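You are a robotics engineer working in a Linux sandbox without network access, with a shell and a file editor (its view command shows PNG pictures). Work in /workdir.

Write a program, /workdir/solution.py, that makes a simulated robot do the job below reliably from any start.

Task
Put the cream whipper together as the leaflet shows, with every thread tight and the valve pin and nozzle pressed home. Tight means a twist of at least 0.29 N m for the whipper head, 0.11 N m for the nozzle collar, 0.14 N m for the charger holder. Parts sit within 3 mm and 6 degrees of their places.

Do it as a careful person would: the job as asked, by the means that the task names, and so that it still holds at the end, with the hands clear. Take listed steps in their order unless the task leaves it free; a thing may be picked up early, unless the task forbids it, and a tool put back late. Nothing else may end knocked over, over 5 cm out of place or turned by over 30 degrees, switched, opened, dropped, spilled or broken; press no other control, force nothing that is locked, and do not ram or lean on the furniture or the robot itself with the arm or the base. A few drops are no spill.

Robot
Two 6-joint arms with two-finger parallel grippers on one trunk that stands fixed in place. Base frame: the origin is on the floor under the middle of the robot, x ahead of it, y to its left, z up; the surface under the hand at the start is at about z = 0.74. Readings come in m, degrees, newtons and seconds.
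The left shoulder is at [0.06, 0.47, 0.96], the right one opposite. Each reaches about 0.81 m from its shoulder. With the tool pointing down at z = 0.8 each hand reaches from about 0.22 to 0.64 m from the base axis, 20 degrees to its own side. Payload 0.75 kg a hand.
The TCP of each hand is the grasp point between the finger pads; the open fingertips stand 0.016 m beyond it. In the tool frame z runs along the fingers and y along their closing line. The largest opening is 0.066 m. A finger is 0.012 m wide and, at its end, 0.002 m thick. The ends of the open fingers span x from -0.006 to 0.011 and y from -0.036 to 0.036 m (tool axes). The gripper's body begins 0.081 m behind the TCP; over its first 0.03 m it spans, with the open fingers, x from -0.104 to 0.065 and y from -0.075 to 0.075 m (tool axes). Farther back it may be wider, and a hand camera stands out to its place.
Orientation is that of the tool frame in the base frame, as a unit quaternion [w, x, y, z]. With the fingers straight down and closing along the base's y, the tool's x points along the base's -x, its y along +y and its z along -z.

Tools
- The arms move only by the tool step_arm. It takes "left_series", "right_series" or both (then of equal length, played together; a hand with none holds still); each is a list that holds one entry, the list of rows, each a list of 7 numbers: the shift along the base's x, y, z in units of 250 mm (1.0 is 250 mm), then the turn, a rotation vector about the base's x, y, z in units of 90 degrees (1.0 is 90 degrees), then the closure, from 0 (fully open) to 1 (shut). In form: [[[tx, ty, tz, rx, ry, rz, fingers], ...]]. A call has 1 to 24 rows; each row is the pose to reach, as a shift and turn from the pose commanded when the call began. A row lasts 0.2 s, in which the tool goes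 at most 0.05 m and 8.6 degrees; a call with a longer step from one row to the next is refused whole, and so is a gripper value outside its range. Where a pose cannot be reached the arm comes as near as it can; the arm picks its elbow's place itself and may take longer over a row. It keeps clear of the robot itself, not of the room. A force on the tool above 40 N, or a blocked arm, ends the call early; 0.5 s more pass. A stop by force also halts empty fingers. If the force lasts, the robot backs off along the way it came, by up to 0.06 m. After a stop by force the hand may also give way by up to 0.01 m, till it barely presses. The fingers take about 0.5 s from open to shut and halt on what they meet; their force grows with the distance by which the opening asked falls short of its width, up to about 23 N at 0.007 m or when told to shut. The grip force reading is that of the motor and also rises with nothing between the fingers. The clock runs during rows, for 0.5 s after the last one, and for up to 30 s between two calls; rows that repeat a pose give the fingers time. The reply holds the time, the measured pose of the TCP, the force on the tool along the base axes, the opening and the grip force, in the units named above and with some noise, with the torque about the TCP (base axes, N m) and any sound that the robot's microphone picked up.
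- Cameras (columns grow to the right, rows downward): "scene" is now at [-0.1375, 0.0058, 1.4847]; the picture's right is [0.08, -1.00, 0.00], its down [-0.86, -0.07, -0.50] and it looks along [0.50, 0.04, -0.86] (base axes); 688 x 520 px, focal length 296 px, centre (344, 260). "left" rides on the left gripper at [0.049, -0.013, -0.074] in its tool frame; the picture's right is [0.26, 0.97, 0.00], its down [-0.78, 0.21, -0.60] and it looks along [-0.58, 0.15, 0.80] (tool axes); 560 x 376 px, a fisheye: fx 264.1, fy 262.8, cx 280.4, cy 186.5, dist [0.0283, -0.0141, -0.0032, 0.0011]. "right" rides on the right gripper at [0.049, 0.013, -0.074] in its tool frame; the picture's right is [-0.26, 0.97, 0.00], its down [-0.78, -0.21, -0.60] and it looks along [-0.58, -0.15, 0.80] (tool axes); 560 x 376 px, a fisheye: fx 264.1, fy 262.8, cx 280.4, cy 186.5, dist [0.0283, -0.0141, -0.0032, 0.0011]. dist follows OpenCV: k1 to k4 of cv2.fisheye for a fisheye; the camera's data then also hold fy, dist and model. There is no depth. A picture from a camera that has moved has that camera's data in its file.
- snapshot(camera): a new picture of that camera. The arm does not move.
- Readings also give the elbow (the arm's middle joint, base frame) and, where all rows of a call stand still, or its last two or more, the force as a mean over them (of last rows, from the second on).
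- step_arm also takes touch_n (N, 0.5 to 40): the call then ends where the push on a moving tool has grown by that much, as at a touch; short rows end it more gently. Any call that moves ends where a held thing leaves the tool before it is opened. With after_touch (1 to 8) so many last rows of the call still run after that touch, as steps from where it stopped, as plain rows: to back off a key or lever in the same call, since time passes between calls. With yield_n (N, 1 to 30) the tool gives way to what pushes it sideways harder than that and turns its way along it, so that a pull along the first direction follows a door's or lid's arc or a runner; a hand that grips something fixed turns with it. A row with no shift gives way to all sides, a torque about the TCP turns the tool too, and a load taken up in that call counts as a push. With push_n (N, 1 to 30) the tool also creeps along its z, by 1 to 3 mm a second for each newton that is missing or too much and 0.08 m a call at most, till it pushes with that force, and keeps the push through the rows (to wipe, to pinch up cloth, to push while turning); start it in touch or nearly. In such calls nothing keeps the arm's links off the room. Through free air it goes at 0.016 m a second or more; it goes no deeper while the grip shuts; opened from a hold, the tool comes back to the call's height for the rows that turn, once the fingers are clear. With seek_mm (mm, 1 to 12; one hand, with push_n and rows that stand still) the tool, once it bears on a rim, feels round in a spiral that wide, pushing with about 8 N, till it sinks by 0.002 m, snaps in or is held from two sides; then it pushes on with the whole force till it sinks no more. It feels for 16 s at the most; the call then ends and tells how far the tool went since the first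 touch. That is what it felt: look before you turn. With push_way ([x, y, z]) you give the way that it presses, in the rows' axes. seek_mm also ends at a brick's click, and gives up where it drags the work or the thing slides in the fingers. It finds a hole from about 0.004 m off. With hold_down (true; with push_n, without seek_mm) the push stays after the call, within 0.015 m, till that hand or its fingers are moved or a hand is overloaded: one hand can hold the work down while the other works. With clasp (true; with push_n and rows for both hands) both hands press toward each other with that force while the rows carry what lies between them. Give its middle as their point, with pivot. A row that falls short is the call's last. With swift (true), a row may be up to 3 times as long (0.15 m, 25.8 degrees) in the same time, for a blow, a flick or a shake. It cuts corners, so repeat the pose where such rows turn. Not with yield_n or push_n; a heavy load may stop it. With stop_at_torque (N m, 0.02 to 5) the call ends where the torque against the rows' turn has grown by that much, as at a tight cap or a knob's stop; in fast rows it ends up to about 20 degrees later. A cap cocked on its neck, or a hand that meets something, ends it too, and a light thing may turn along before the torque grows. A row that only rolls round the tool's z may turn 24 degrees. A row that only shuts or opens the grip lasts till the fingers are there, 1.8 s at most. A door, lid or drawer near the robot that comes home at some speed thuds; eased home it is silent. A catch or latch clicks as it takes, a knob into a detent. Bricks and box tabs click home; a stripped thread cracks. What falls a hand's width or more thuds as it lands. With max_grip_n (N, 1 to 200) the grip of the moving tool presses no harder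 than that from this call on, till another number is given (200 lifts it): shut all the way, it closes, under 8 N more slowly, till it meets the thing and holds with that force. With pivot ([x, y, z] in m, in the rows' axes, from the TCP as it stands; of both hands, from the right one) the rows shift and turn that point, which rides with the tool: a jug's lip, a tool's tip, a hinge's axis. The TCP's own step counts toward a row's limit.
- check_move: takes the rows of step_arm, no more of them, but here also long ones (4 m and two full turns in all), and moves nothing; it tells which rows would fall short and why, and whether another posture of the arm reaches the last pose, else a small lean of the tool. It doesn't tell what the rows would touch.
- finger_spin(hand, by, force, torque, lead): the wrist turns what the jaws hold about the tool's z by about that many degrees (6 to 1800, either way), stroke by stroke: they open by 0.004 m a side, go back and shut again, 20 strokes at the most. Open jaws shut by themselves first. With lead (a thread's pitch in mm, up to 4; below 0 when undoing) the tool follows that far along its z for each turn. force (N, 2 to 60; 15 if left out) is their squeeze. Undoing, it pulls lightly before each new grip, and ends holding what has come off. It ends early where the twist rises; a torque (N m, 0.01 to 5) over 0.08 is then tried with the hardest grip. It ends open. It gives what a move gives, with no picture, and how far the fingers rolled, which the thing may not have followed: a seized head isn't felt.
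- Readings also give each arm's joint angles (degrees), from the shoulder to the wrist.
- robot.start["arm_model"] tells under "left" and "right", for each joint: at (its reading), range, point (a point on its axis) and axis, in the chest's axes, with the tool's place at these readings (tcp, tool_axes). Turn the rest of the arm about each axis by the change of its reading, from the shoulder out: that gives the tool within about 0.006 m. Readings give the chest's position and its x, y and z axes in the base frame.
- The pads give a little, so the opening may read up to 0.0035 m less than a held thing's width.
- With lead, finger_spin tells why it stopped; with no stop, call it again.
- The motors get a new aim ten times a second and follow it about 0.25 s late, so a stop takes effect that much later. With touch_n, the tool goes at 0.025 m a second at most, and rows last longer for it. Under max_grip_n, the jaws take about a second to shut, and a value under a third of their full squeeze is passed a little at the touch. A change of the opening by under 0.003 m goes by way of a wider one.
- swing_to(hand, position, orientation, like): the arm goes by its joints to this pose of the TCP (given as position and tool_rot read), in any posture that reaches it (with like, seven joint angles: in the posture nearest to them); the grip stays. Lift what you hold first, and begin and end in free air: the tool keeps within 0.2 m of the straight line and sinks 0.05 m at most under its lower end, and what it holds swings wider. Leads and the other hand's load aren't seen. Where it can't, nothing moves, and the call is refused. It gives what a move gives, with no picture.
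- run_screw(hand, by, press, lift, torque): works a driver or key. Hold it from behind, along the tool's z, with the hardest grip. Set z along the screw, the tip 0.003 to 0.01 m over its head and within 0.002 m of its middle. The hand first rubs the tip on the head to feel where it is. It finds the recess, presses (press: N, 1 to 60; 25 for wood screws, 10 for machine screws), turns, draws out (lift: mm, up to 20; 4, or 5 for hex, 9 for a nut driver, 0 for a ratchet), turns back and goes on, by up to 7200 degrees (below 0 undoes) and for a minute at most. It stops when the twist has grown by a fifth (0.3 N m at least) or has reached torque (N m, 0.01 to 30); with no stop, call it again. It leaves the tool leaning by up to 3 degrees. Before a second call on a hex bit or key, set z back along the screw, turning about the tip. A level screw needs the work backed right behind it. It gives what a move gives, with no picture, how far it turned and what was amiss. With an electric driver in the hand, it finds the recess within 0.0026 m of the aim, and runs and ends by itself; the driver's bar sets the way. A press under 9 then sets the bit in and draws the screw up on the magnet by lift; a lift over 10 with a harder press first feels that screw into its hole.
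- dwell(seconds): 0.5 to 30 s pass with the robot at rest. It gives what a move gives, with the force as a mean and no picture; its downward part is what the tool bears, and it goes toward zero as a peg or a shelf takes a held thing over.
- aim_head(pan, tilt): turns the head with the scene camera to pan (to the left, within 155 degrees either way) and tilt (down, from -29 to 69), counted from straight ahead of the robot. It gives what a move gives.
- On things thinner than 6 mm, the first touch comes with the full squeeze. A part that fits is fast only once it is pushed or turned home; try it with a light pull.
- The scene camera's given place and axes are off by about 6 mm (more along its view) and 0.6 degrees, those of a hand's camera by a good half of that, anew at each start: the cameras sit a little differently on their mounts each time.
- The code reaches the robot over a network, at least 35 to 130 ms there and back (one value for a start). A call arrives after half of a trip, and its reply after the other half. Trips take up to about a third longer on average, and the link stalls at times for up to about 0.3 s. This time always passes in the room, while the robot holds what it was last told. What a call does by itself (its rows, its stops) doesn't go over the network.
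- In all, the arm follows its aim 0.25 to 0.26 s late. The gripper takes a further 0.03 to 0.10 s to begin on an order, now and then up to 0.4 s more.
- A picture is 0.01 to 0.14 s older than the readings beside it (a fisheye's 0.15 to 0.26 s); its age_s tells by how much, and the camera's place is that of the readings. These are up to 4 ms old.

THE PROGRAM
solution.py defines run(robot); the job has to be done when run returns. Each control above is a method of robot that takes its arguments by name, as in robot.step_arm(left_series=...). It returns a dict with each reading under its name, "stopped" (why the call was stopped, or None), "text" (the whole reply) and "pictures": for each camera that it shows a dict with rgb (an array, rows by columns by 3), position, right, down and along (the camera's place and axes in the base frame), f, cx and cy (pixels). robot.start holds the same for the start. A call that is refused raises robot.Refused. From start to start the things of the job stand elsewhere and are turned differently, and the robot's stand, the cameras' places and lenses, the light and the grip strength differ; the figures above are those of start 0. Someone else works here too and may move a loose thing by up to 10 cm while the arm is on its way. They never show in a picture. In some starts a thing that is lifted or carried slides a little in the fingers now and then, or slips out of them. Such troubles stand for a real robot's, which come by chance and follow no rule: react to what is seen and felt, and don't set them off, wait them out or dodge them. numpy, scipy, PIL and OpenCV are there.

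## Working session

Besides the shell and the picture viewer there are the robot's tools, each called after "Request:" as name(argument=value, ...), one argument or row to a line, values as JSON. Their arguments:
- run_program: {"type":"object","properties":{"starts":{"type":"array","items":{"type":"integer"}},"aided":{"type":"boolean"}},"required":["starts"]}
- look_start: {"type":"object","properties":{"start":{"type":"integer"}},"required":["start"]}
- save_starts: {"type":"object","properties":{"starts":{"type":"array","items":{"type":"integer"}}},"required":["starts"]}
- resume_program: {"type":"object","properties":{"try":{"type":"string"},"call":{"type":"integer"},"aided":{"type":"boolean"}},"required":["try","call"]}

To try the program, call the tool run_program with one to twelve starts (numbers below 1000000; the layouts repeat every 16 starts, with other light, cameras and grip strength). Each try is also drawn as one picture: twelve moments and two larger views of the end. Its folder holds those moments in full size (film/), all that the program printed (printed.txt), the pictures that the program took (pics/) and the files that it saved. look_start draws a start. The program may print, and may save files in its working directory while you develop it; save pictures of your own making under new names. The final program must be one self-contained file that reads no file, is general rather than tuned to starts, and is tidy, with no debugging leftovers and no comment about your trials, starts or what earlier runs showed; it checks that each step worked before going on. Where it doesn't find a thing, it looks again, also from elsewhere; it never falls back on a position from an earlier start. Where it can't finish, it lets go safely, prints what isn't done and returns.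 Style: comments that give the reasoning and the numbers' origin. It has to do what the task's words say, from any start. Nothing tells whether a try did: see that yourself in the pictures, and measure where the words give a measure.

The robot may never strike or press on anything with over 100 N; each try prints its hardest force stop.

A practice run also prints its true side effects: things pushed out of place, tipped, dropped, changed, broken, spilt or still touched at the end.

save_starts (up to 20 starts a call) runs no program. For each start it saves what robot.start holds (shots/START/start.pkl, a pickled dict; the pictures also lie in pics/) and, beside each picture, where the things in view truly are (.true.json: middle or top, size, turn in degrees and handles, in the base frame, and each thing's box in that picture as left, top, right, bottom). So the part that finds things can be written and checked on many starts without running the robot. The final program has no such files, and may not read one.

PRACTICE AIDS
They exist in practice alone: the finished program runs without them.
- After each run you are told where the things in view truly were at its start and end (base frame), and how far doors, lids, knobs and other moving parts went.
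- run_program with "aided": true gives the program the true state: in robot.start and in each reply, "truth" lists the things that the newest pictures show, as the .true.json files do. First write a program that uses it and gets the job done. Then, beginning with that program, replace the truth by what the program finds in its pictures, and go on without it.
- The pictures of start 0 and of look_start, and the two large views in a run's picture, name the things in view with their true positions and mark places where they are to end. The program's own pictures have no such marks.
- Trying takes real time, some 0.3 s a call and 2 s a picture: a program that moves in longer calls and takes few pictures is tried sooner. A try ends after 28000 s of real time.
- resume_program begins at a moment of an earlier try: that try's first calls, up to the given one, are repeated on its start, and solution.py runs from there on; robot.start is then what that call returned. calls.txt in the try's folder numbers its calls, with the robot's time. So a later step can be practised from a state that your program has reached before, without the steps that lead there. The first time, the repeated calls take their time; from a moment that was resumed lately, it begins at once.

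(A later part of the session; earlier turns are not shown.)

View /workdir/pics/m.png

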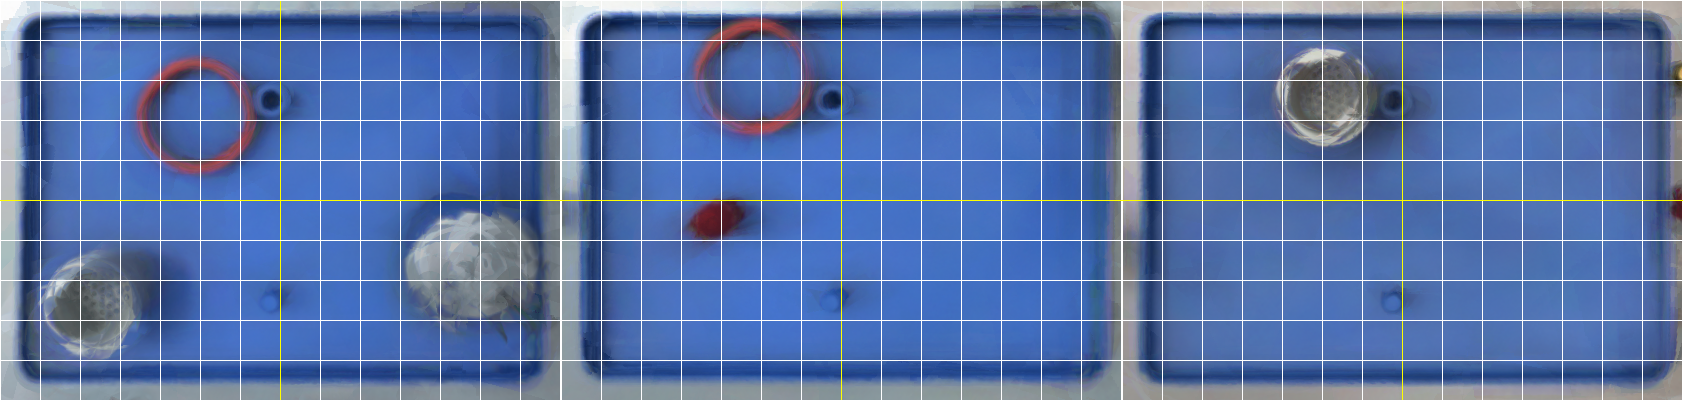

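```bash
cd /workdir; ls dev dev/src; wc -l dev/src/*.py; cat dev/build.sh; cat dev/src/00* dev/src/10_kin.py dev/src/20_shapes.py
```

```text
dev:
an1.py
an2.py
an3.py
an4.py
ba.py
ba1.py
ba2.py
base0.py
build.sh
cam.py
coll.pkl
coll.py
coll2.pkl
e0.py
e1.py
em.py
f0.py
f1.py
f2.py
fing.pkl
fit0.py
hook.py
kin.py
mont.py
o1.txt
ov.py
p1.py
p2.py
p3.py
p4.py
p5.py
p6.py
rp.py
sb.json
sb.py
src
t1.py
v1.py
v2.py
v3.py

dev/src:
10_kin.py
20_shapes.py
25_picture.py
30_world.py
40_drive.py
50_arm.py
  158 dev/src/10_kin.py
  160 dev/src/20_shapes.py
  110 dev/src/25_picture.py
  213 dev/src/30_world.py
  111 dev/src/40_drive.py
  191 dev/src/50_arm.py
  943 total
#!/bin/sh
# usage: build.sh [probe.py]  (no argument: the final file)
cd /workdir/dev
if [ -n "$1" ]; then cat src/*.py hook.py "$1" > ../solution.py; else cat src/*.py > ../solution.py; fi
python3 -c "compile(open('/workdir/solution.py').read(),'s','exec')"
import numpy as np
import cv2
from scipy.spatial import ConvexHull
from scipy.spatial.transform import Rotation

MM = 0.001
DEG = np.pi / 180
UP = np.array([0.0, 0.0, 1.0])
DOWN = np.diag([-1.0, 1.0, -1.0])  # fingers straight down, closing along the base's y
HANDS = ("left", "right")


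class Trouble(Exception):
    """A step did not work out; whoever catches this looks again and retries, or gives up."""


# ---------------------------------------------------------------------------------------------
# Geometry. A pose is a 4 x 4 matrix; a twist is (rotation vector, shift) about a pose's origin.
# ---------------------------------------------------------------------------------------------

def rot_y(a):
    return np.array([[np.cos(a), 0, np.sin(a)], [0, 1, 0], [-np.sin(a), 0, np.cos(a)]])


def rot_z(a):
    return np.array([[np.cos(a), -np.sin(a), 0], [np.sin(a), np.cos(a), 0], [0, 0, 1]])


def rot_exp(v):
    return cv2.Rodrigues(np.asarray(v, float))[0]


def rot_log(R):
    return Rotation.from_matrix(R).as_rotvec()


def skew(v):
    return np.array([[0, -v[2], v[1]], [v[2], 0, -v[0]], [-v[1], v[0], 0]])


def unit(v):
    return v / (np.linalg.norm(v, axis=-1, keepdims=True) + 1e-12)


def wrap(a):
    return (a + np.pi) % (2 * np.pi) - np.pi


def pose(p=(0, 0, 0), R=np.eye(3)):
    T = np.eye(4)
    T[:3, :3], T[:3, 3] = R, p
    return T


def inverse(T):
    return pose(-T[:3, :3].T @ T[:3, 3], T[:3, :3].T)


def carry(T, points):
    return np.asarray(points) @ T[:3, :3].T + T[:3, 3]


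def shifted(T, d):
    return pose(T[:3, 3] + d, T[:3, :3])


def twisted(T, twist):
    return pose(T[:3, 3] + twist[3:], rot_exp(twist[:3]) @ T[:3, :3])


def twist_between(A, B):
    return np.r_[rot_log(B[:3, :3] @ A[:3, :3].T), B[:3, 3] - A[:3, 3]]


def turn_onto(a, b):
    """The smallest rotation that takes direction a to direction b."""
    axis = np.cross(a, b)
    return rot_exp(unit(axis) * np.arctan2(np.linalg.norm(axis), a @ b))


def yaw_of(T):
    return np.arctan2(T[1, 0], T[0, 0])


class Chain:
    """One arm's kinematics: base yaw, shoulder, elbow and a roll-pitch-roll wrist."""

    def __init__(self, model, chest):
        real = [0, 1, 3, 4, 5, 6]  # the model's third joint is a dummy
        at = np.array(model["at"])[real] * DEG
        point = np.array(model["point"]) + chest
        self.limits = np.array(model["range"])[real] * DEG
        self.sign = np.sign(model["axis"][0][2])  # the two arms count mirrored
        self.shoulder = point[1]
        upper = point[3] - point[1]
        self.upper = np.linalg.norm(upper)
        self.fore = np.linalg.norm(point[5] - point[3])
        self.hand = np.linalg.norm(np.array(model["tcp"]) + chest - point[5])
        # The elbow sits off the upper arm's line by a fixed angle.
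        self.bend = np.arctan2(upper[:2] @ unit(point[5, :2] - point[1, :2]), upper[2]) - at[1]

    def frames(self, q):
        """The joints' axes, a point on each of them, and the tool's pose."""
        base = rot_z(self.sign * q[0])
        elbow = self.shoulder + (base @ rot_y(q[1] + self.bend))[:, 2] * self.upper
        fore = base @ rot_y(q[1] + q[2])
        wrist = elbow + fore[:, 2] * self.fore
        rolled = fore @ rot_z(self.sign * q[3])
        tool = rolled @ rot_y(q[4]) @ rot_z(self.sign * q[5])
        axes = np.array([self.sign * UP, base[:, 1], base[:, 1], self.sign * fore[:, 2],
                         rolled[:, 1], self.sign * tool[:, 2]])
        points = np.array([self.shoulder, self.shoulder, elbow, wrist, wrist, wrist])
        return axes, points, pose(wrist + tool[:, 2] * self.hand, tool)

    def forward(self, q):
        return self.frames(q)[2]

    def jacobian(self, q):
        axes, points, T = self.frames(q)
        return np.vstack([axes.T, np.cross(axes, T[:3, 3] - points).T])

    def weight(self, q):
        """Gravity's torque on each joint, for upper arm, forearm and hand of 0.8, 0.7, 0.7 kg."""
        axes, points, T = self.frames(q)
        middles = [points[1:3].mean(0), points[2:4].mean(0), points[3] + 0.08 * T[:3, 2]]
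        arms = np.cross(np.array(middles) - points[:, None], -9.81 * UP)
        carried = np.array([[0.8, 0.7, 0.7]] * 2 + [[0, 0.7, 0.7]] + [[0, 0, 0.7]] * 3)
        return np.einsum("jkc,jk,jc->j", arms, carried, axes)

    def solve(self, T):
        """Joint angles for a tool pose (elbow up, forearm rolled least), or None if too far."""
        w = T[:3, 3] - self.hand * T[:3, 2] - self.shoulder
        c = (w @ w - self.upper ** 2 - self.fore ** 2) / (2 * self.upper * self.fore)
        if abs(c) > 1:
            return None
        elbow, heading = np.arccos(c), np.arctan2(w[1], w[0])
        lean = np.arctan2(np.hypot(w[0], w[1]), w[2]) - np.arctan2(
            self.fore * np.sin(elbow), self.upper + self.fore * np.cos(elbow))
        M = (rot_z(heading) @ rot_y(lean + elbow)).T @ T[:3, :3]
        side = 1.0 if M[0, 2] >= 0 else -1.0
        return np.array([self.sign * heading, lean - self.bend, elbow + self.bend,
                         self.sign * np.arctan2(side * M[1, 2], side * M[0, 2]),
                         side * np.arccos(np.clip(M[2, 2], -1, 1)),
                         self.sign * np.arctan2(side * M[2, 1], -side * M[2, 0])])

    def room(self, q):
        """The least angle to a joint's end; a nearly stretched elbow counts as an end."""
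        stretch = (q[2] - self.bend - 12 * DEG) / 2
        return min((q - self.limits[:, 0]).min(), (self.limits[:, 1] - q).min(), stretch)

    def blend(self, q, T):
        """Joint readings come in 0.1 degree and the pose in 0.1 mm: this uses the best of both."""
        weight = 1 / np.r_[[0.08 * DEG] * 3, [0.1 * MM] * 3]
        J = self.jacobian(q) * weight[:, None]
        miss = twist_between(self.forward(q), T) * weight
        return q + np.linalg.solve(J.T @ J + np.eye(6) / (0.1 * DEG) ** 2, J.T @ miss)




# ---------------------------------------------------------------------------------------------
# Shapes, measured in close pictures of the parts. Sizes are in mm; each part stands on z = 0
# the way up that it has in the leaflet.
# ---------------------------------------------------------------------------------------------

def block(x, y, z, rounding=0, R=np.eye(3)):
    """A box to keep clear of, by its spans in mm; `rounding` widens it all round its z."""
    spans = np.array([x, y, z]) * MM
    return pose(R @ spans.mean(1), R), np.ptp(spans, axis=1) / 2, rounding * MM


class Shape:
    """Turned solids about upright axes, plus straight edges.

    A solid is (x, y, profile). The profile runs from the foot up the outside and down the
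    inside, as (radius, height, shows): `shows` has "c" if the circle there makes a good edge in
    a picture, and "s" if the side from there to the next point makes a good silhouette.
    A line is (from, to, facing): it only shows from the side that `facing` points to.
    """

    def __init__(self, colour, solids=(), lines=(), blocks=()):
        self.colour, self.blocks = colour, list(blocks)
        self.circles, self.sides, walls = [], [], [np.zeros((0, 6))]
        for x, y, profile in solids:
            for (r0, z0, shows), (r1, z1, _) in zip(profile, profile[1:] + profile[:1]):
                wall = np.array([x, y, r0, z0, r1, z1 + 1e-3 * (z0 == z1)]) * MM
                if r0 or r1:
                    walls.append(wall[None])
                if "c" in shows:
                    self.circles.append(wall[:4])
                if "s" in shows:
                    self.sides.append(wall)
                if z1 > z0 and r0:
                    self.blocks.append(block((x, x), (y, y), (z0, z1), max(r0, r1)))
        self.walls = np.vstack(walls)
        self.lines = [(np.array(a) * MM, np.array(b) * MM, np.array(n)) for a, b, n in lines]
        ring = np.arange(16) * np.pi / 8
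        self.hull = np.array([(x + r * np.cos(a), y + r * np.sin(a), z)
                              for x, y, r, z in self.walls[:, :4] for a in ring]
                             + [end for line in self.lines for end in line[:2]])
        self.height = self.hull[:, 2].max()
        self.radius = max((r for _, _, r, _ in self.circles), default=0)
        self.middle = UP * self.height / 2

    def outline(self, eye, step):
        """Points on the edges seen from `eye`, about `step` apart, and the edges' directions."""
        points, tangents = [], []

        def straight(a, b):
            n = int(np.clip(np.linalg.norm(b - a) / step, 2, 20))
            points.append(a + np.outer((np.arange(n) + 1) / (n + 1), b - a))
            tangents.append(np.tile(unit(b - a), (n, 1)))

        for x, y, r, z in self.circles:
            a = np.linspace(0, 2 * np.pi, int(np.clip(2 * np.pi * r / step, 8, 40)), endpoint=False)
            points.append(np.c_[x + r * np.cos(a), y + r * np.sin(a), z + 0 * a])
            tangents.append(np.c_[-np.sin(a), np.cos(a), 0 * a])
        for x, y, r0, z0, r1, z1 in self.sides:
            # A cone's silhouettes lie where the line of sight grazes it.
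            graze = (r0 + (r1 - r0) * (eye[2] - z0) / (z1 - z0)) / np.hypot(eye[0] - x, eye[1] - y)
            for turn in (-1, 1) if abs(graze) < 0.95 else ():
                a = np.arctan2(eye[1] - y, eye[0] - x) + turn * np.arccos(graze)
                straight(*(np.array([x + r * np.cos(a), y + r * np.sin(a), z])
                           for r, z in ((r0, z0), (r1, z1))))
        for a, b, facing in self.lines:
            if (eye - a) @ facing >= 0:
                straight(a, b)
        return np.vstack(points), np.vstack(tangents)

    def hides(self, points, eye):
        """Which points lie behind one of the solids' walls, as seen from `eye`."""
        x, y, r0, z0, r1, z1 = self.walls.T
        far = np.linalg.norm(eye - points, axis=1, keepdims=True)
        dx, dy, dz = ((eye - points) / far).T[..., None]
        px, py, pz = points[:, :1] - x, points[:, 1:2] - y, points[:, 2:]
        slope = (r1 - r0) / (z1 - z0)
        r = r0 + slope * (pz - z0)
        a = dx * dx + dy * dy - (slope * dz) ** 2 + 1e-12
        b = px * dx + py * dy - r * slope * dz
        square = b * b - a * (px * px + py * py - r * r)
        hidden = np.zeros(len(points), bool)
        for root in (-1, 1):
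            t = (root * np.sqrt(np.maximum(square, 0)) - b) / a
            along = (pz + t * dz - z0) / (z1 - z0)
            hidden |= ((square > 0) & (t > MM) & (t < far) & (along >= 0) & (along <= 1)).any(1)
        return hidden


def tray_lines(long, short, rim):
    """A side's foot bounds the blue where its wall faces the camera, else its top does."""
    lines = []
    for turn, (out, half) in enumerate([(long, short), (short, long)] * 2):
        R = rot_z(turn * np.pi / 2)
        for z, way in ((0, 1), (rim, -1)):
            lines.append((R @ [out, 12 - half, z], R @ [out, half - 12, z], way * R[:, 0]))
    return lines


def loop_lines(*corners):
    return [(a, b, (0, 0, 0)) for a, b in zip(corners, corners[1:] + corners[:1])]


def finger_shape(width):
    """Both fingers' outlines in the tool's frame: the far edge, the tip and the back."""
    lines = []
    for side in (-1, 1):
        for a, b, facing in (((-2.9, 0.1, 14), (-24.1, 6.0, -45), -side),
                             ((7, 0, 16.5), (-2, 0, 16.5), -side),
                             ((8.45, 3.45, 13), (14.1, 15.4, -15), 0)):
            a, b = ((x, side * (width / MM / 2 + y), z) for x, y, z in (a, b))
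            lines.append((a, b, (0, facing, 0)))
    return Shape(None, lines=lines)


# What one finger covers in its camera's picture, as two convex lumps: blade and knuckle.
# The second number counts outward from the pad.
FINGER_LUMPS = [np.array(lump) * MM for lump in (
    [(-2.5, 0, 16.5), (8, 0, 16.5), (8, 2.5, 16.5), (-2.5, 2.5, 16.5), (-32, 8, -67),
     (16, 4, -25), (16, 20, -25), (-32, 30, -67), (16, 8, -67), (16, 30, -67)],
    [(x, y, z) for x, z in ((14, -24), (22, -28), (26, -36), (26, -46), (14, -67), (0, -40))
     for y in (4 - (z + 24) / 10, 22 - (z + 24) / 2.5)])]

OUTLET, INLET = -15, 15.5  # along the head's x; its lever points along its y

SHAPES = {
    "tray": Shape("blue", lines=tray_lines(135, 95, 11), blocks=[
        block((-135, 135), (-95, 95), (0, 4)),
        *(block((-133, 133), (y, y), (0, 11), 2) for y in (-93, 93)),
        *(block((x, x), (-93, 93), (0, 11), 2) for x in (-133, 133))]),
    "leaflet": Shape(None, lines=loop_lines((-210, -96, 0), (210, -96, 0),
                                            (210, 30, 265), (-210, 30, 265)), blocks=[
        block((-210, 210), (-96, 97), (0, 10)),
        block((-210, 210), (-87, -30), (-41, 255), 0, rot_exp([-25.4 * DEG, 0, 0]))]),
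    "bottle": Shape(None, [(0, 0, [
        (0, 0, ""), (33, 0, "cs"), (33, 124, "c"), (31, 131, "c"), (23.7, 131, "s"),
        (23.7, 152, "c"), (21, 152, "c"), (21, 100, ""), (0, 100, "")])]),
    "gasket": Shape("red", [(0, 0, [(25, 0, "c"), (30, 0, "c"), (30, 8, "c"), (25, 8, "c")])]),
    "sieve": Shape(None, [(0, 0, [
        (0, 0, ""), (19.4, 0, "cs"), (19.4, 25, ""), (23.5, 25, "cs"), (23.5, 32, "c"),
        (17, 32, "c"), (17, 3, ""), (0, 3, "")])]),
    "head": Shape(None, [
        (0, 0, [(0, 0, ""), (30, 0, "cs"), (30, 30, "c"), (0, 30, "")]),
        (OUTLET, 0, [(0, 30, ""), (7.8, 30, "s"), (7.8, 40, "c"), (4.8, 40, "c"), (4.8, 30, "")]),
        (INLET, 0, [(0, 30, ""), (6, 30, "s"), (6, 41, "c"), (0, 41, "")])],
        loop_lines((-6, 15, 45), (6, 15, 45), (6, 36, 45), (-6, 36, 45)),
        [block((-6, 6), (15, 36), (30, 45))]),
    "pin": Shape("brass", [(0, 0, [
        (0, 0, ""), (4, 0, "cs"), (4, 11, ""), (6, 11, "cs"), (6, 22, "c"), (0, 22, "")])]),
    "collar": Shape("black", [(0, 0, [
        (0, 0, ""), (12, 0, "cs"), (12, 27, "c"), (5.6, 27, "s"), (5.6, 37, ""), (4.5, 39, "c"),
        (0, 39, "")])]),
    "nozzle": Shape("red", [(0, 0, [
        (0, 0, ""), (9, 0, "cs"), (9, 12, "s"), (6.6, 30, "c"), (4, 30, "c"), (4, 5, ""),
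        (0, 5, "")])]),
    "holder": Shape(None, [(0, 0, [
        (0, 0, ""), (12.5, 0, "cs"), (12.5, 78, ""), (6.5, 87, "c"), (0, 87, "")])]),
}
PARTS = ("bottle", "gasket", "sieve", "head", "pin", "collar", "nozzle", "holder")cat: 'dev/src/00*': No such file or directory
```

```bash
cd /workdir; cat dev/src/25_picture.py dev/src/30_world.py
```

```text
# ---------------------------------------------------------------------------------------------
# Pictures.
# ---------------------------------------------------------------------------------------------

class Picture:
    """One picture with its lens, its colours sorted into classes and its edges."""

    BINS = 12  # edge directions are told apart in steps of 15 degrees

    def __init__(self, camera, data):
        self.camera = camera
        self.focal = np.array([data["f"], data.get("fy", data["f"])])
        self.centre = np.array([data["cx"], data["cy"]])
        self.fisheye = data["dist"] if data.get("model") == "fisheye" else None
        left, _, right = np.linalg.svd(np.array([data[k] for k in ("right", "down", "along")]).T)
        self.pose = pose(data["position"], left @ right)
        rgb = np.asarray(data["rgb"], np.float32)
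        self.size = np.array(rgb.shape[1::-1])
        # The lens blurs in linear light, so only there does an edge keep its place.
        self.light = cv2.GaussianBlur((rgb / 255) ** 2.2, (0, 0), 0.5)
        soft = cv2.GaussianBlur(rgb, (0, 0), 0.8)
        self.colours = self.sort_colours(soft)
        # Edges must stand out of the grain, which the median slope of the picture measures.
        dx, dy = cv2.Sobel(soft, cv2.CV_32F, 1, 0), cv2.Sobel(soft, cv2.CV_32F, 0, 1)
        self.grain = np.median(np.hypot(dx, dy).max(2)[soft.mean(2) > 40])
        self.edges = self.edge_distances(soft, 6 + 1.5 * self.grain)
        self.clear = np.ones(rgb.shape[:2], np.uint8)  # 0 where the robot is in the way
        if self.fisheye is not None:
            v, u = np.indices(rgb.shape[:2])
            self.clear[np.hypot(u - self.centre[0], v - self.centre[1]) > 1.06 * self.focal[0]] = 0

    @staticmethod
    def sort_colours(soft):
        """Red, brass, blue and black pixels. Most of the room is grey, which sets the white."""
        level = np.log(soft + 8)
        grey = level.mean(2)
        red, blue = (level[..., k] - level[..., 1] for k in (0, 2))
        lit = (grey > np.log(60)) & (grey < np.log(230))
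        red, blue = red - np.median(red[lit]), blue - np.median(blue[lit])
        around = cv2.morphologyEx(grey, cv2.MORPH_CLOSE, np.ones((61, 61)))
        return {"red": (red > 0.3) & (red > -2 * blue),
                "brass": (blue < -0.2) & (red > 0) & (red < -2 * blue),
                "blue": (blue > 0.2) & (red < -0.15),
                "black": (grey < around - 0.45) & (grey < np.log(85)) & (blue < 0.3) & (red < 0.2)}

    def edge_distances(self, soft, least):
        """For each direction, every pixel's distance from the nearest edge that runs so."""
        dx, dy = cv2.Sobel(soft, cv2.CV_32F, 1, 0), cv2.Sobel(soft, cv2.CV_32F, 0, 1)
        edge = cv2.Canny(dx.astype(np.int16), dy.astype(np.int16), least, 1.8 * least,
                         L2gradient=True) > 0
        twice = np.arctan2(np.atleast_3d(2 * dx * dy).sum(2), np.atleast_3d(dx * dx - dy * dy).sum(2))
        return np.array([cv2.distanceTransform(np.uint8(
            ~edge | (abs(wrap(twice - 2 * np.pi * k / self.BINS)) > 40 * DEG)), cv2.DIST_L2, 5)
            for k in range(self.BINS)])

    def pixels(self, points):
        X = (points - self.pose[:3, 3]) @ self.pose[:3, :3]
        if self.fisheye is None:
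            return X[..., :2] / np.maximum(X[..., 2:], MM) * self.focal + self.centre
        r = np.hypot(X[..., :1], X[..., 1:2]) + 1e-12
        angle = np.minimum(np.arctan2(r, X[..., 2:]), 1.7)
        bent = angle * np.polyval([*self.fisheye[::-1], 1], angle * angle)
        return X[..., :2] * (bent / r) * self.focal + self.centre

    def normals(self, points, tangents):
        t = unit(self.pixels(points + 0.1 * MM * tangents) - self.pixels(points))
        return np.stack([t[..., 1], -t[..., 0]], -1)

    def at(self, layer, uv, *first):
        """A layer's values at these pixels; off the picture, those of its border."""
        u, v = np.moveaxis(np.clip(uv + 0.5, 0, self.size - 1).astype(int), -1, 0)
        return layer[(*first, v, u)]

    def shows(self, uv, clear):
        return ((uv > 3) & (uv < self.size - 4)).all(-1) & (self.at(clear, uv) > 0)

    def gaps(self, edges, uv, normals):
        turn = np.arctan2(normals[..., 1], normals[..., 0]) / np.pi
        return self.at(edges, uv, np.round(turn * self.BINS).astype(int) % self.BINS)

    def cover(self, clear, points, margin):
        """Blanks what the convex lump round these points covers, and `margin` pixels more."""
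        # The outline is convex on a flat film; a fisheye then bends its sides.
        eye = self.pose[:3, 3]
        toward = turn_onto(UP, unit(points.mean(0) - eye))
        X = (points - eye) @ toward
        X = X / np.maximum(X[:, 2:], MM)
        rim = X[ConvexHull(X[:, :2]).vertices]
        rim = np.linspace(unit(rim), unit(np.roll(rim, -1, 0)), 8, axis=1).reshape(-1, 3)
        if toward[:, 2] @ self.pose[:3, 2] > 0:
            rim = np.clip(self.pixels(eye + rim @ toward.T), -3000, 3000).round().astype(np.int32)
            cv2.fillPoly(clear, [rim], 0)
            cv2.polylines(clear, [rim], True, 0, 2 * margin)

    def snap(self, uv, normals, reach):
        """How far along each normal the likeliest edge lies, and whether there is one."""
        steps = np.arange(-reach - 1, reach + 1.1, 0.5)
        line = np.float32(uv[:, None] + steps[:, None] * normals[:, None])
        light = cv2.remap(self.light, line, None, cv2.INTER_CUBIC, borderMode=cv2.BORDER_REPLICATE)
        slope = np.linalg.norm(light[:, 2:] - light[:, :-2], axis=2)
        level = 255 * np.maximum(light, 0) ** (1 / 2.2)
        contrast = abs(level[:, 3:-1] - level[:, 1:-3]).max(2)
        before, here, after, steps = slope[:, :-2], slope[:, 1:-1], slope[:, 2:], steps[2:-2]
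        peak = (here > before) & (here >= after) & (contrast > 0.8 + self.grain / 5)
        worth = peak * np.sqrt(contrast) * np.exp(-(steps / reach) ** 2)
        best = np.arange(len(uv)), worth.argmax(1)
        bend = np.minimum(before - 2 * here + after, -1e-9)[best]
        return steps[best[1]] + 0.25 * (before - after)[best] / bend, worth[best] > 0


# ---------------------------------------------------------------------------------------------
# What is where. One Kalman filter holds the things' poses together with the robot's own errors
# (joint offsets, camera mounts), so every picture of a known shape also calibrates the arm.
# ---------------------------------------------------------------------------------------------

def spread(tilt=0.0, yaw=0.0, flat=0.0, z=0.0):
    """A twist's standard deviations from degrees and mm."""
    return np.array([tilt * DEG, tilt * DEG, yaw * DEG, flat * MM, flat * MM, z * MM])


TABLE_Z = 0.74
PRIORS = {
    "joints": np.array([2, 2, 2, 3, 3, 4]) * DEG,  # the task: 2 to 6 degrees at the fingers
    "flex": spread(0.15, 0.15, 1.0, 1.0),  # what joint offsets do not explain; it fades with travel
    "camera": spread(0.3, 0.3, 3, 3),  # the task: half of the scene camera's error
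    "scene": spread(0.6, 0.6, 6, 8),
    "table": spread(z=4),
}


class World:
    def __init__(self, link):
        self.link = link
        self.random = np.random.default_rng(0)
        names = [hand + " " + kind for hand in HANDS for kind in ("joints", "flex", "camera")]
        names += ["scene", "table", *SHAPES]
        self.slot = {name: slice(6 * k, 6 * k + 6) for k, name in enumerate(names)}
        self.x = np.zeros(6 * len(names))
        self.cov = np.diag(np.concatenate(
            [PRIORS.get(name.split()[-1], np.zeros(6)) for name in names]) ** 2)
        # Each frame is a twist in x away from `base`, its pose in its parent's frame.
        self.base, self.parent = {"table": pose(UP * TABLE_Z)}, {"table": None}
        self.last = {hand: link.drives[hand].q for hand in HANDS}
        for hand in HANDS:
            given = Picture(hand, link.robot.start["pictures"][hand]).pose
            self.base[hand + " camera"] = inverse(self.pose(hand)) @ given
            self.parent[hand + " camera"] = hand

    # -- frames ---------------------------------------------------------------------------------

    def frame(self, name):
        """A frame's pose, and the Jacobian of its twist by the state."""
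        J = np.zeros((6, len(self.x)))
        if name is None:
            return np.eye(4), J
        if name in HANDS:
            drive, joints, flex = self.link.drives[name], *(
                self.slot[name + kind] for kind in (" joints", " flex"))
            q = drive.q + self.x[joints]
            J[:, joints], J[:, flex] = drive.chain.jacobian(q), np.eye(6)
            return twisted(drive.chain.forward(q), self.x[flex]), J
        above, J = self.frame(self.parent[name])
        T = above @ self.local(name)
        J[3:] -= skew(T[:3, 3] - above[:3, 3]) @ J[:3]
        J[:, self.slot[name]] += np.kron(np.eye(2), above[:3, :3])
        return T, J

    def pose(self, name):
        return self.frame(name)[0]

    def local(self, name):
        return twisted(self.base[name], self.x[self.slot[name]])

    def things(self):
        return [name for name in SHAPES if name in self.parent]

    def rides_on(self, name, other):
        return name == other or (self.parent.get(name) and self.rides_on(self.parent[name], other))

    def put(self, name, parent, local, doubt):
        """Sets a frame anew, forgetting what was known of it."""
        slot = self.slot[name]
        self.parent[name], self.base[name], self.x[slot] = parent, local, 0
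        self.cov[slot], self.cov[:, slot] = 0, 0
        self.loosen(name, doubt)

    def loosen(self, name, doubt):
        self.cov[self.slot[name], self.slot[name]] += np.diag(doubt ** 2)

    def hand_over(self, name, parent):
        """Lets a thing ride on another frame from now on, where it is."""
        (T, J), (above, K) = self.frame(name), self.frame(parent)
        K[3:] -= skew(T[:3, 3] - above[:3, 3]) @ K[:3]
        F = np.eye(len(self.x))
        F[self.slot[name]] = np.kron(np.eye(2), above[:3, :3].T) @ (J - K)
        self.cov = F @ self.cov @ F.T
        self.parent[name], self.base[name] = parent, inverse(above) @ T
        self.x[self.slot[name]] = 0

    def fade(self):
        """After travel, the error that an arm had at its last place no longer holds."""
        for hand, drive in self.link.drives.items():
            keep = np.exp(-np.linalg.norm(drive.q - self.last[hand]) / (60 * DEG))
            slot = self.slot[hand + " flex"]
            self.x[slot] *= keep
            self.cov[slot] *= keep
            self.cov[:, slot] *= keep
            self.loosen(hand + " flex", PRIORS["flex"] * np.sqrt(1 - keep ** 2))
            self.last[hand] = drive.q

    # -- matching shapes to pictures --------------------------------------------------------------

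    def aim(self, picture):
        """Gives the picture its camera's present pose; returns that pose's Jacobian."""
        picture.pose, J = self.frame("scene" if picture.camera == "scene"
                                     else picture.camera + " camera")
        return J

    def shape(self, name):
        return finger_shape(self.link.drives[name].width) if name in HANDS else SHAPES[name]

    def outline(self, picture, name):
        """A thing's edges that nothing known hides, in its own frame, some 4 pixels apart."""
        T, shape = self.pose(name), self.shape(name)
        eye = carry(inverse(T), picture.pose[:3, 3])
        points, tangents = shape.outline(eye, 4 * np.linalg.norm(eye - shape.middle) / picture.focal[0])
        seen = np.ones(len(points), bool)
        for other in self.things() if name not in HANDS else ():
            into = inverse(self.pose(other)) @ T
            seen &= ~SHAPES[other].hides(carry(into, points), carry(into, eye))
        return points[seen], tangents[seen]

    def project(self, picture, name, points, tangents):
        """Pixels and normals of a thing's points, and the pixels' Jacobian by the state."""
        K = self.aim(picture)
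        T, J = self.frame(name)
        points = carry(T, points)
        uv = picture.pixels(points)
        slope = np.stack([picture.pixels(points + d) - uv for d in np.eye(3) * 1e-6], -1) / 1e-6
        own, camera = (np.concatenate([np.cross((points - origin[:3, 3])[:, None], slope), slope], -1)
                       for origin in (T, picture.pose))
        return uv, picture.normals(points, tangents @ T[:3, :3].T), own @ J - camera @ K

    def guess(self, picture, edges, uv, normals, moves):
        """The best-matching state in standard deviations from the mean, by narrowing samples."""
        _, size, ways = np.linalg.svd(moves.reshape(-1, moves.shape[-1]), full_matrices=False)
        size = size[:6] / np.sqrt(len(uv))
        ways = ways[:6][size > 0.6]
        if not len(ways):
            return np.zeros(moves.shape[-1])
        size, moves = size[:len(ways)], moves @ ways.T
        best, blur = np.zeros((1, len(ways))), 1.5 * size[0]
        while blur > 0.5:
            noise = self.random.normal(size=(1200, len(ways))) * np.minimum(1.5, blur / size)
            tried = np.vstack([best, best[np.arange(1200) % len(best)] + noise])
            at = uv + np.einsum("pck,hk->hpc", moves, tried)
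            near = np.exp(-(picture.gaps(edges, at, normals) / max(1.3, blur / 4)) ** 2)
            score = np.where(picture.shows(at, picture.clear), near, 0.3).mean(1)
            best = tried[np.argsort(0.012 * (tried ** 2).sum(1) - score)[:12]]
            blur /= 2.5
        return best[0] @ ways

    def fit(self, picture, name, least=0.55):
        """Matches one thing (or a hand's fingers) and updates the state if it fits.

        Returns the share of its edges that were found, or None if too little of it is in view.
        """
        self.aim(picture)
        points, tangents = self.outline(picture, name)
        uv, normals, J = self.project(picture, name, points, tangents)
        if picture.shows(uv, picture.clear).sum() < max(10, 0.3 * len(uv)):
            return None
        edges = picture.edges
        if name == "tray":
            blue = cv2.GaussianBlur(np.float32(picture.colours["blue"]) * 255, (0, 0), 1.2)
            edges = picture.edge_distances(blue, 100)
        variance, ways = np.linalg.eigh(self.cov)
        root = ways * np.sqrt(np.maximum(variance, 0))
        start, h = self.x, self.guess(picture, edges, uv, normals, J @ root)
        # A point is good to 0.4 pixel, and the shapes to 0.25 mm.
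        far = np.linalg.norm(carry(self.pose(name), points) - picture.pose[:3, 3], axis=1)
        doubt = np.hypot(0.4, 0.25 * MM * picture.focal[0] / far)
        for reach in (3, 2, 2):
            self.x = start + root @ h
            uv, normals, J = self.project(picture, name, points, tangents)
            shown = picture.shows(uv, picture.clear)
            gap, found = picture.snap(uv, normals, reach)
            A = np.einsum("pc,pck->pk", normals, J) @ root
            wanted = np.where(found, gap, 0) + A @ h
            for _ in range(4):
                weight = (shown & found) / (doubt ** 2 + (wanted - A @ h) ** 2)
                information = np.eye(len(h)) + A.T @ (A * weight[:, None])
                h = np.linalg.solve(information, A.T @ (weight * wanted))
        hits = shown & found & (abs(wanted - A @ h) < 0.3 + doubt)
        share = hits.sum() / max(shown.sum(), 10) * (h @ h < 36) * self.coloured(picture, name)
        if share >= least:
            self.x, self.cov = start + root @ h, root @ np.linalg.solve(information, root.T)
        else:
            self.x = start
        self.aim(picture)
        return share

    def coloured(self, picture, name):
        return True

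    def prepare(self, picture):
        """Calibrates a hand's camera on its own fingers, then blanks the fingers."""
        self.fade()
        hand = picture.camera
        if hand == "scene":
            if "scene" not in self.base or not np.allclose(self.base["scene"], picture.pose, atol=0.002):
                self.put("scene", None, picture.pose, PRIORS["scene"])
        elif self.link.drives[hand].closure == 0:
            self.fit(picture, hand)
        self.aim(picture)
        if hand != "scene":
            half = self.link.drives[hand].width / 2
            for side in (-1, 1):
                for lump in FINGER_LUMPS:
                    lump = (lump + [0, half, 0]) * [1, side, 1]
                    picture.cover(picture.clear, carry(self.pose(hand), lump), 3)
```

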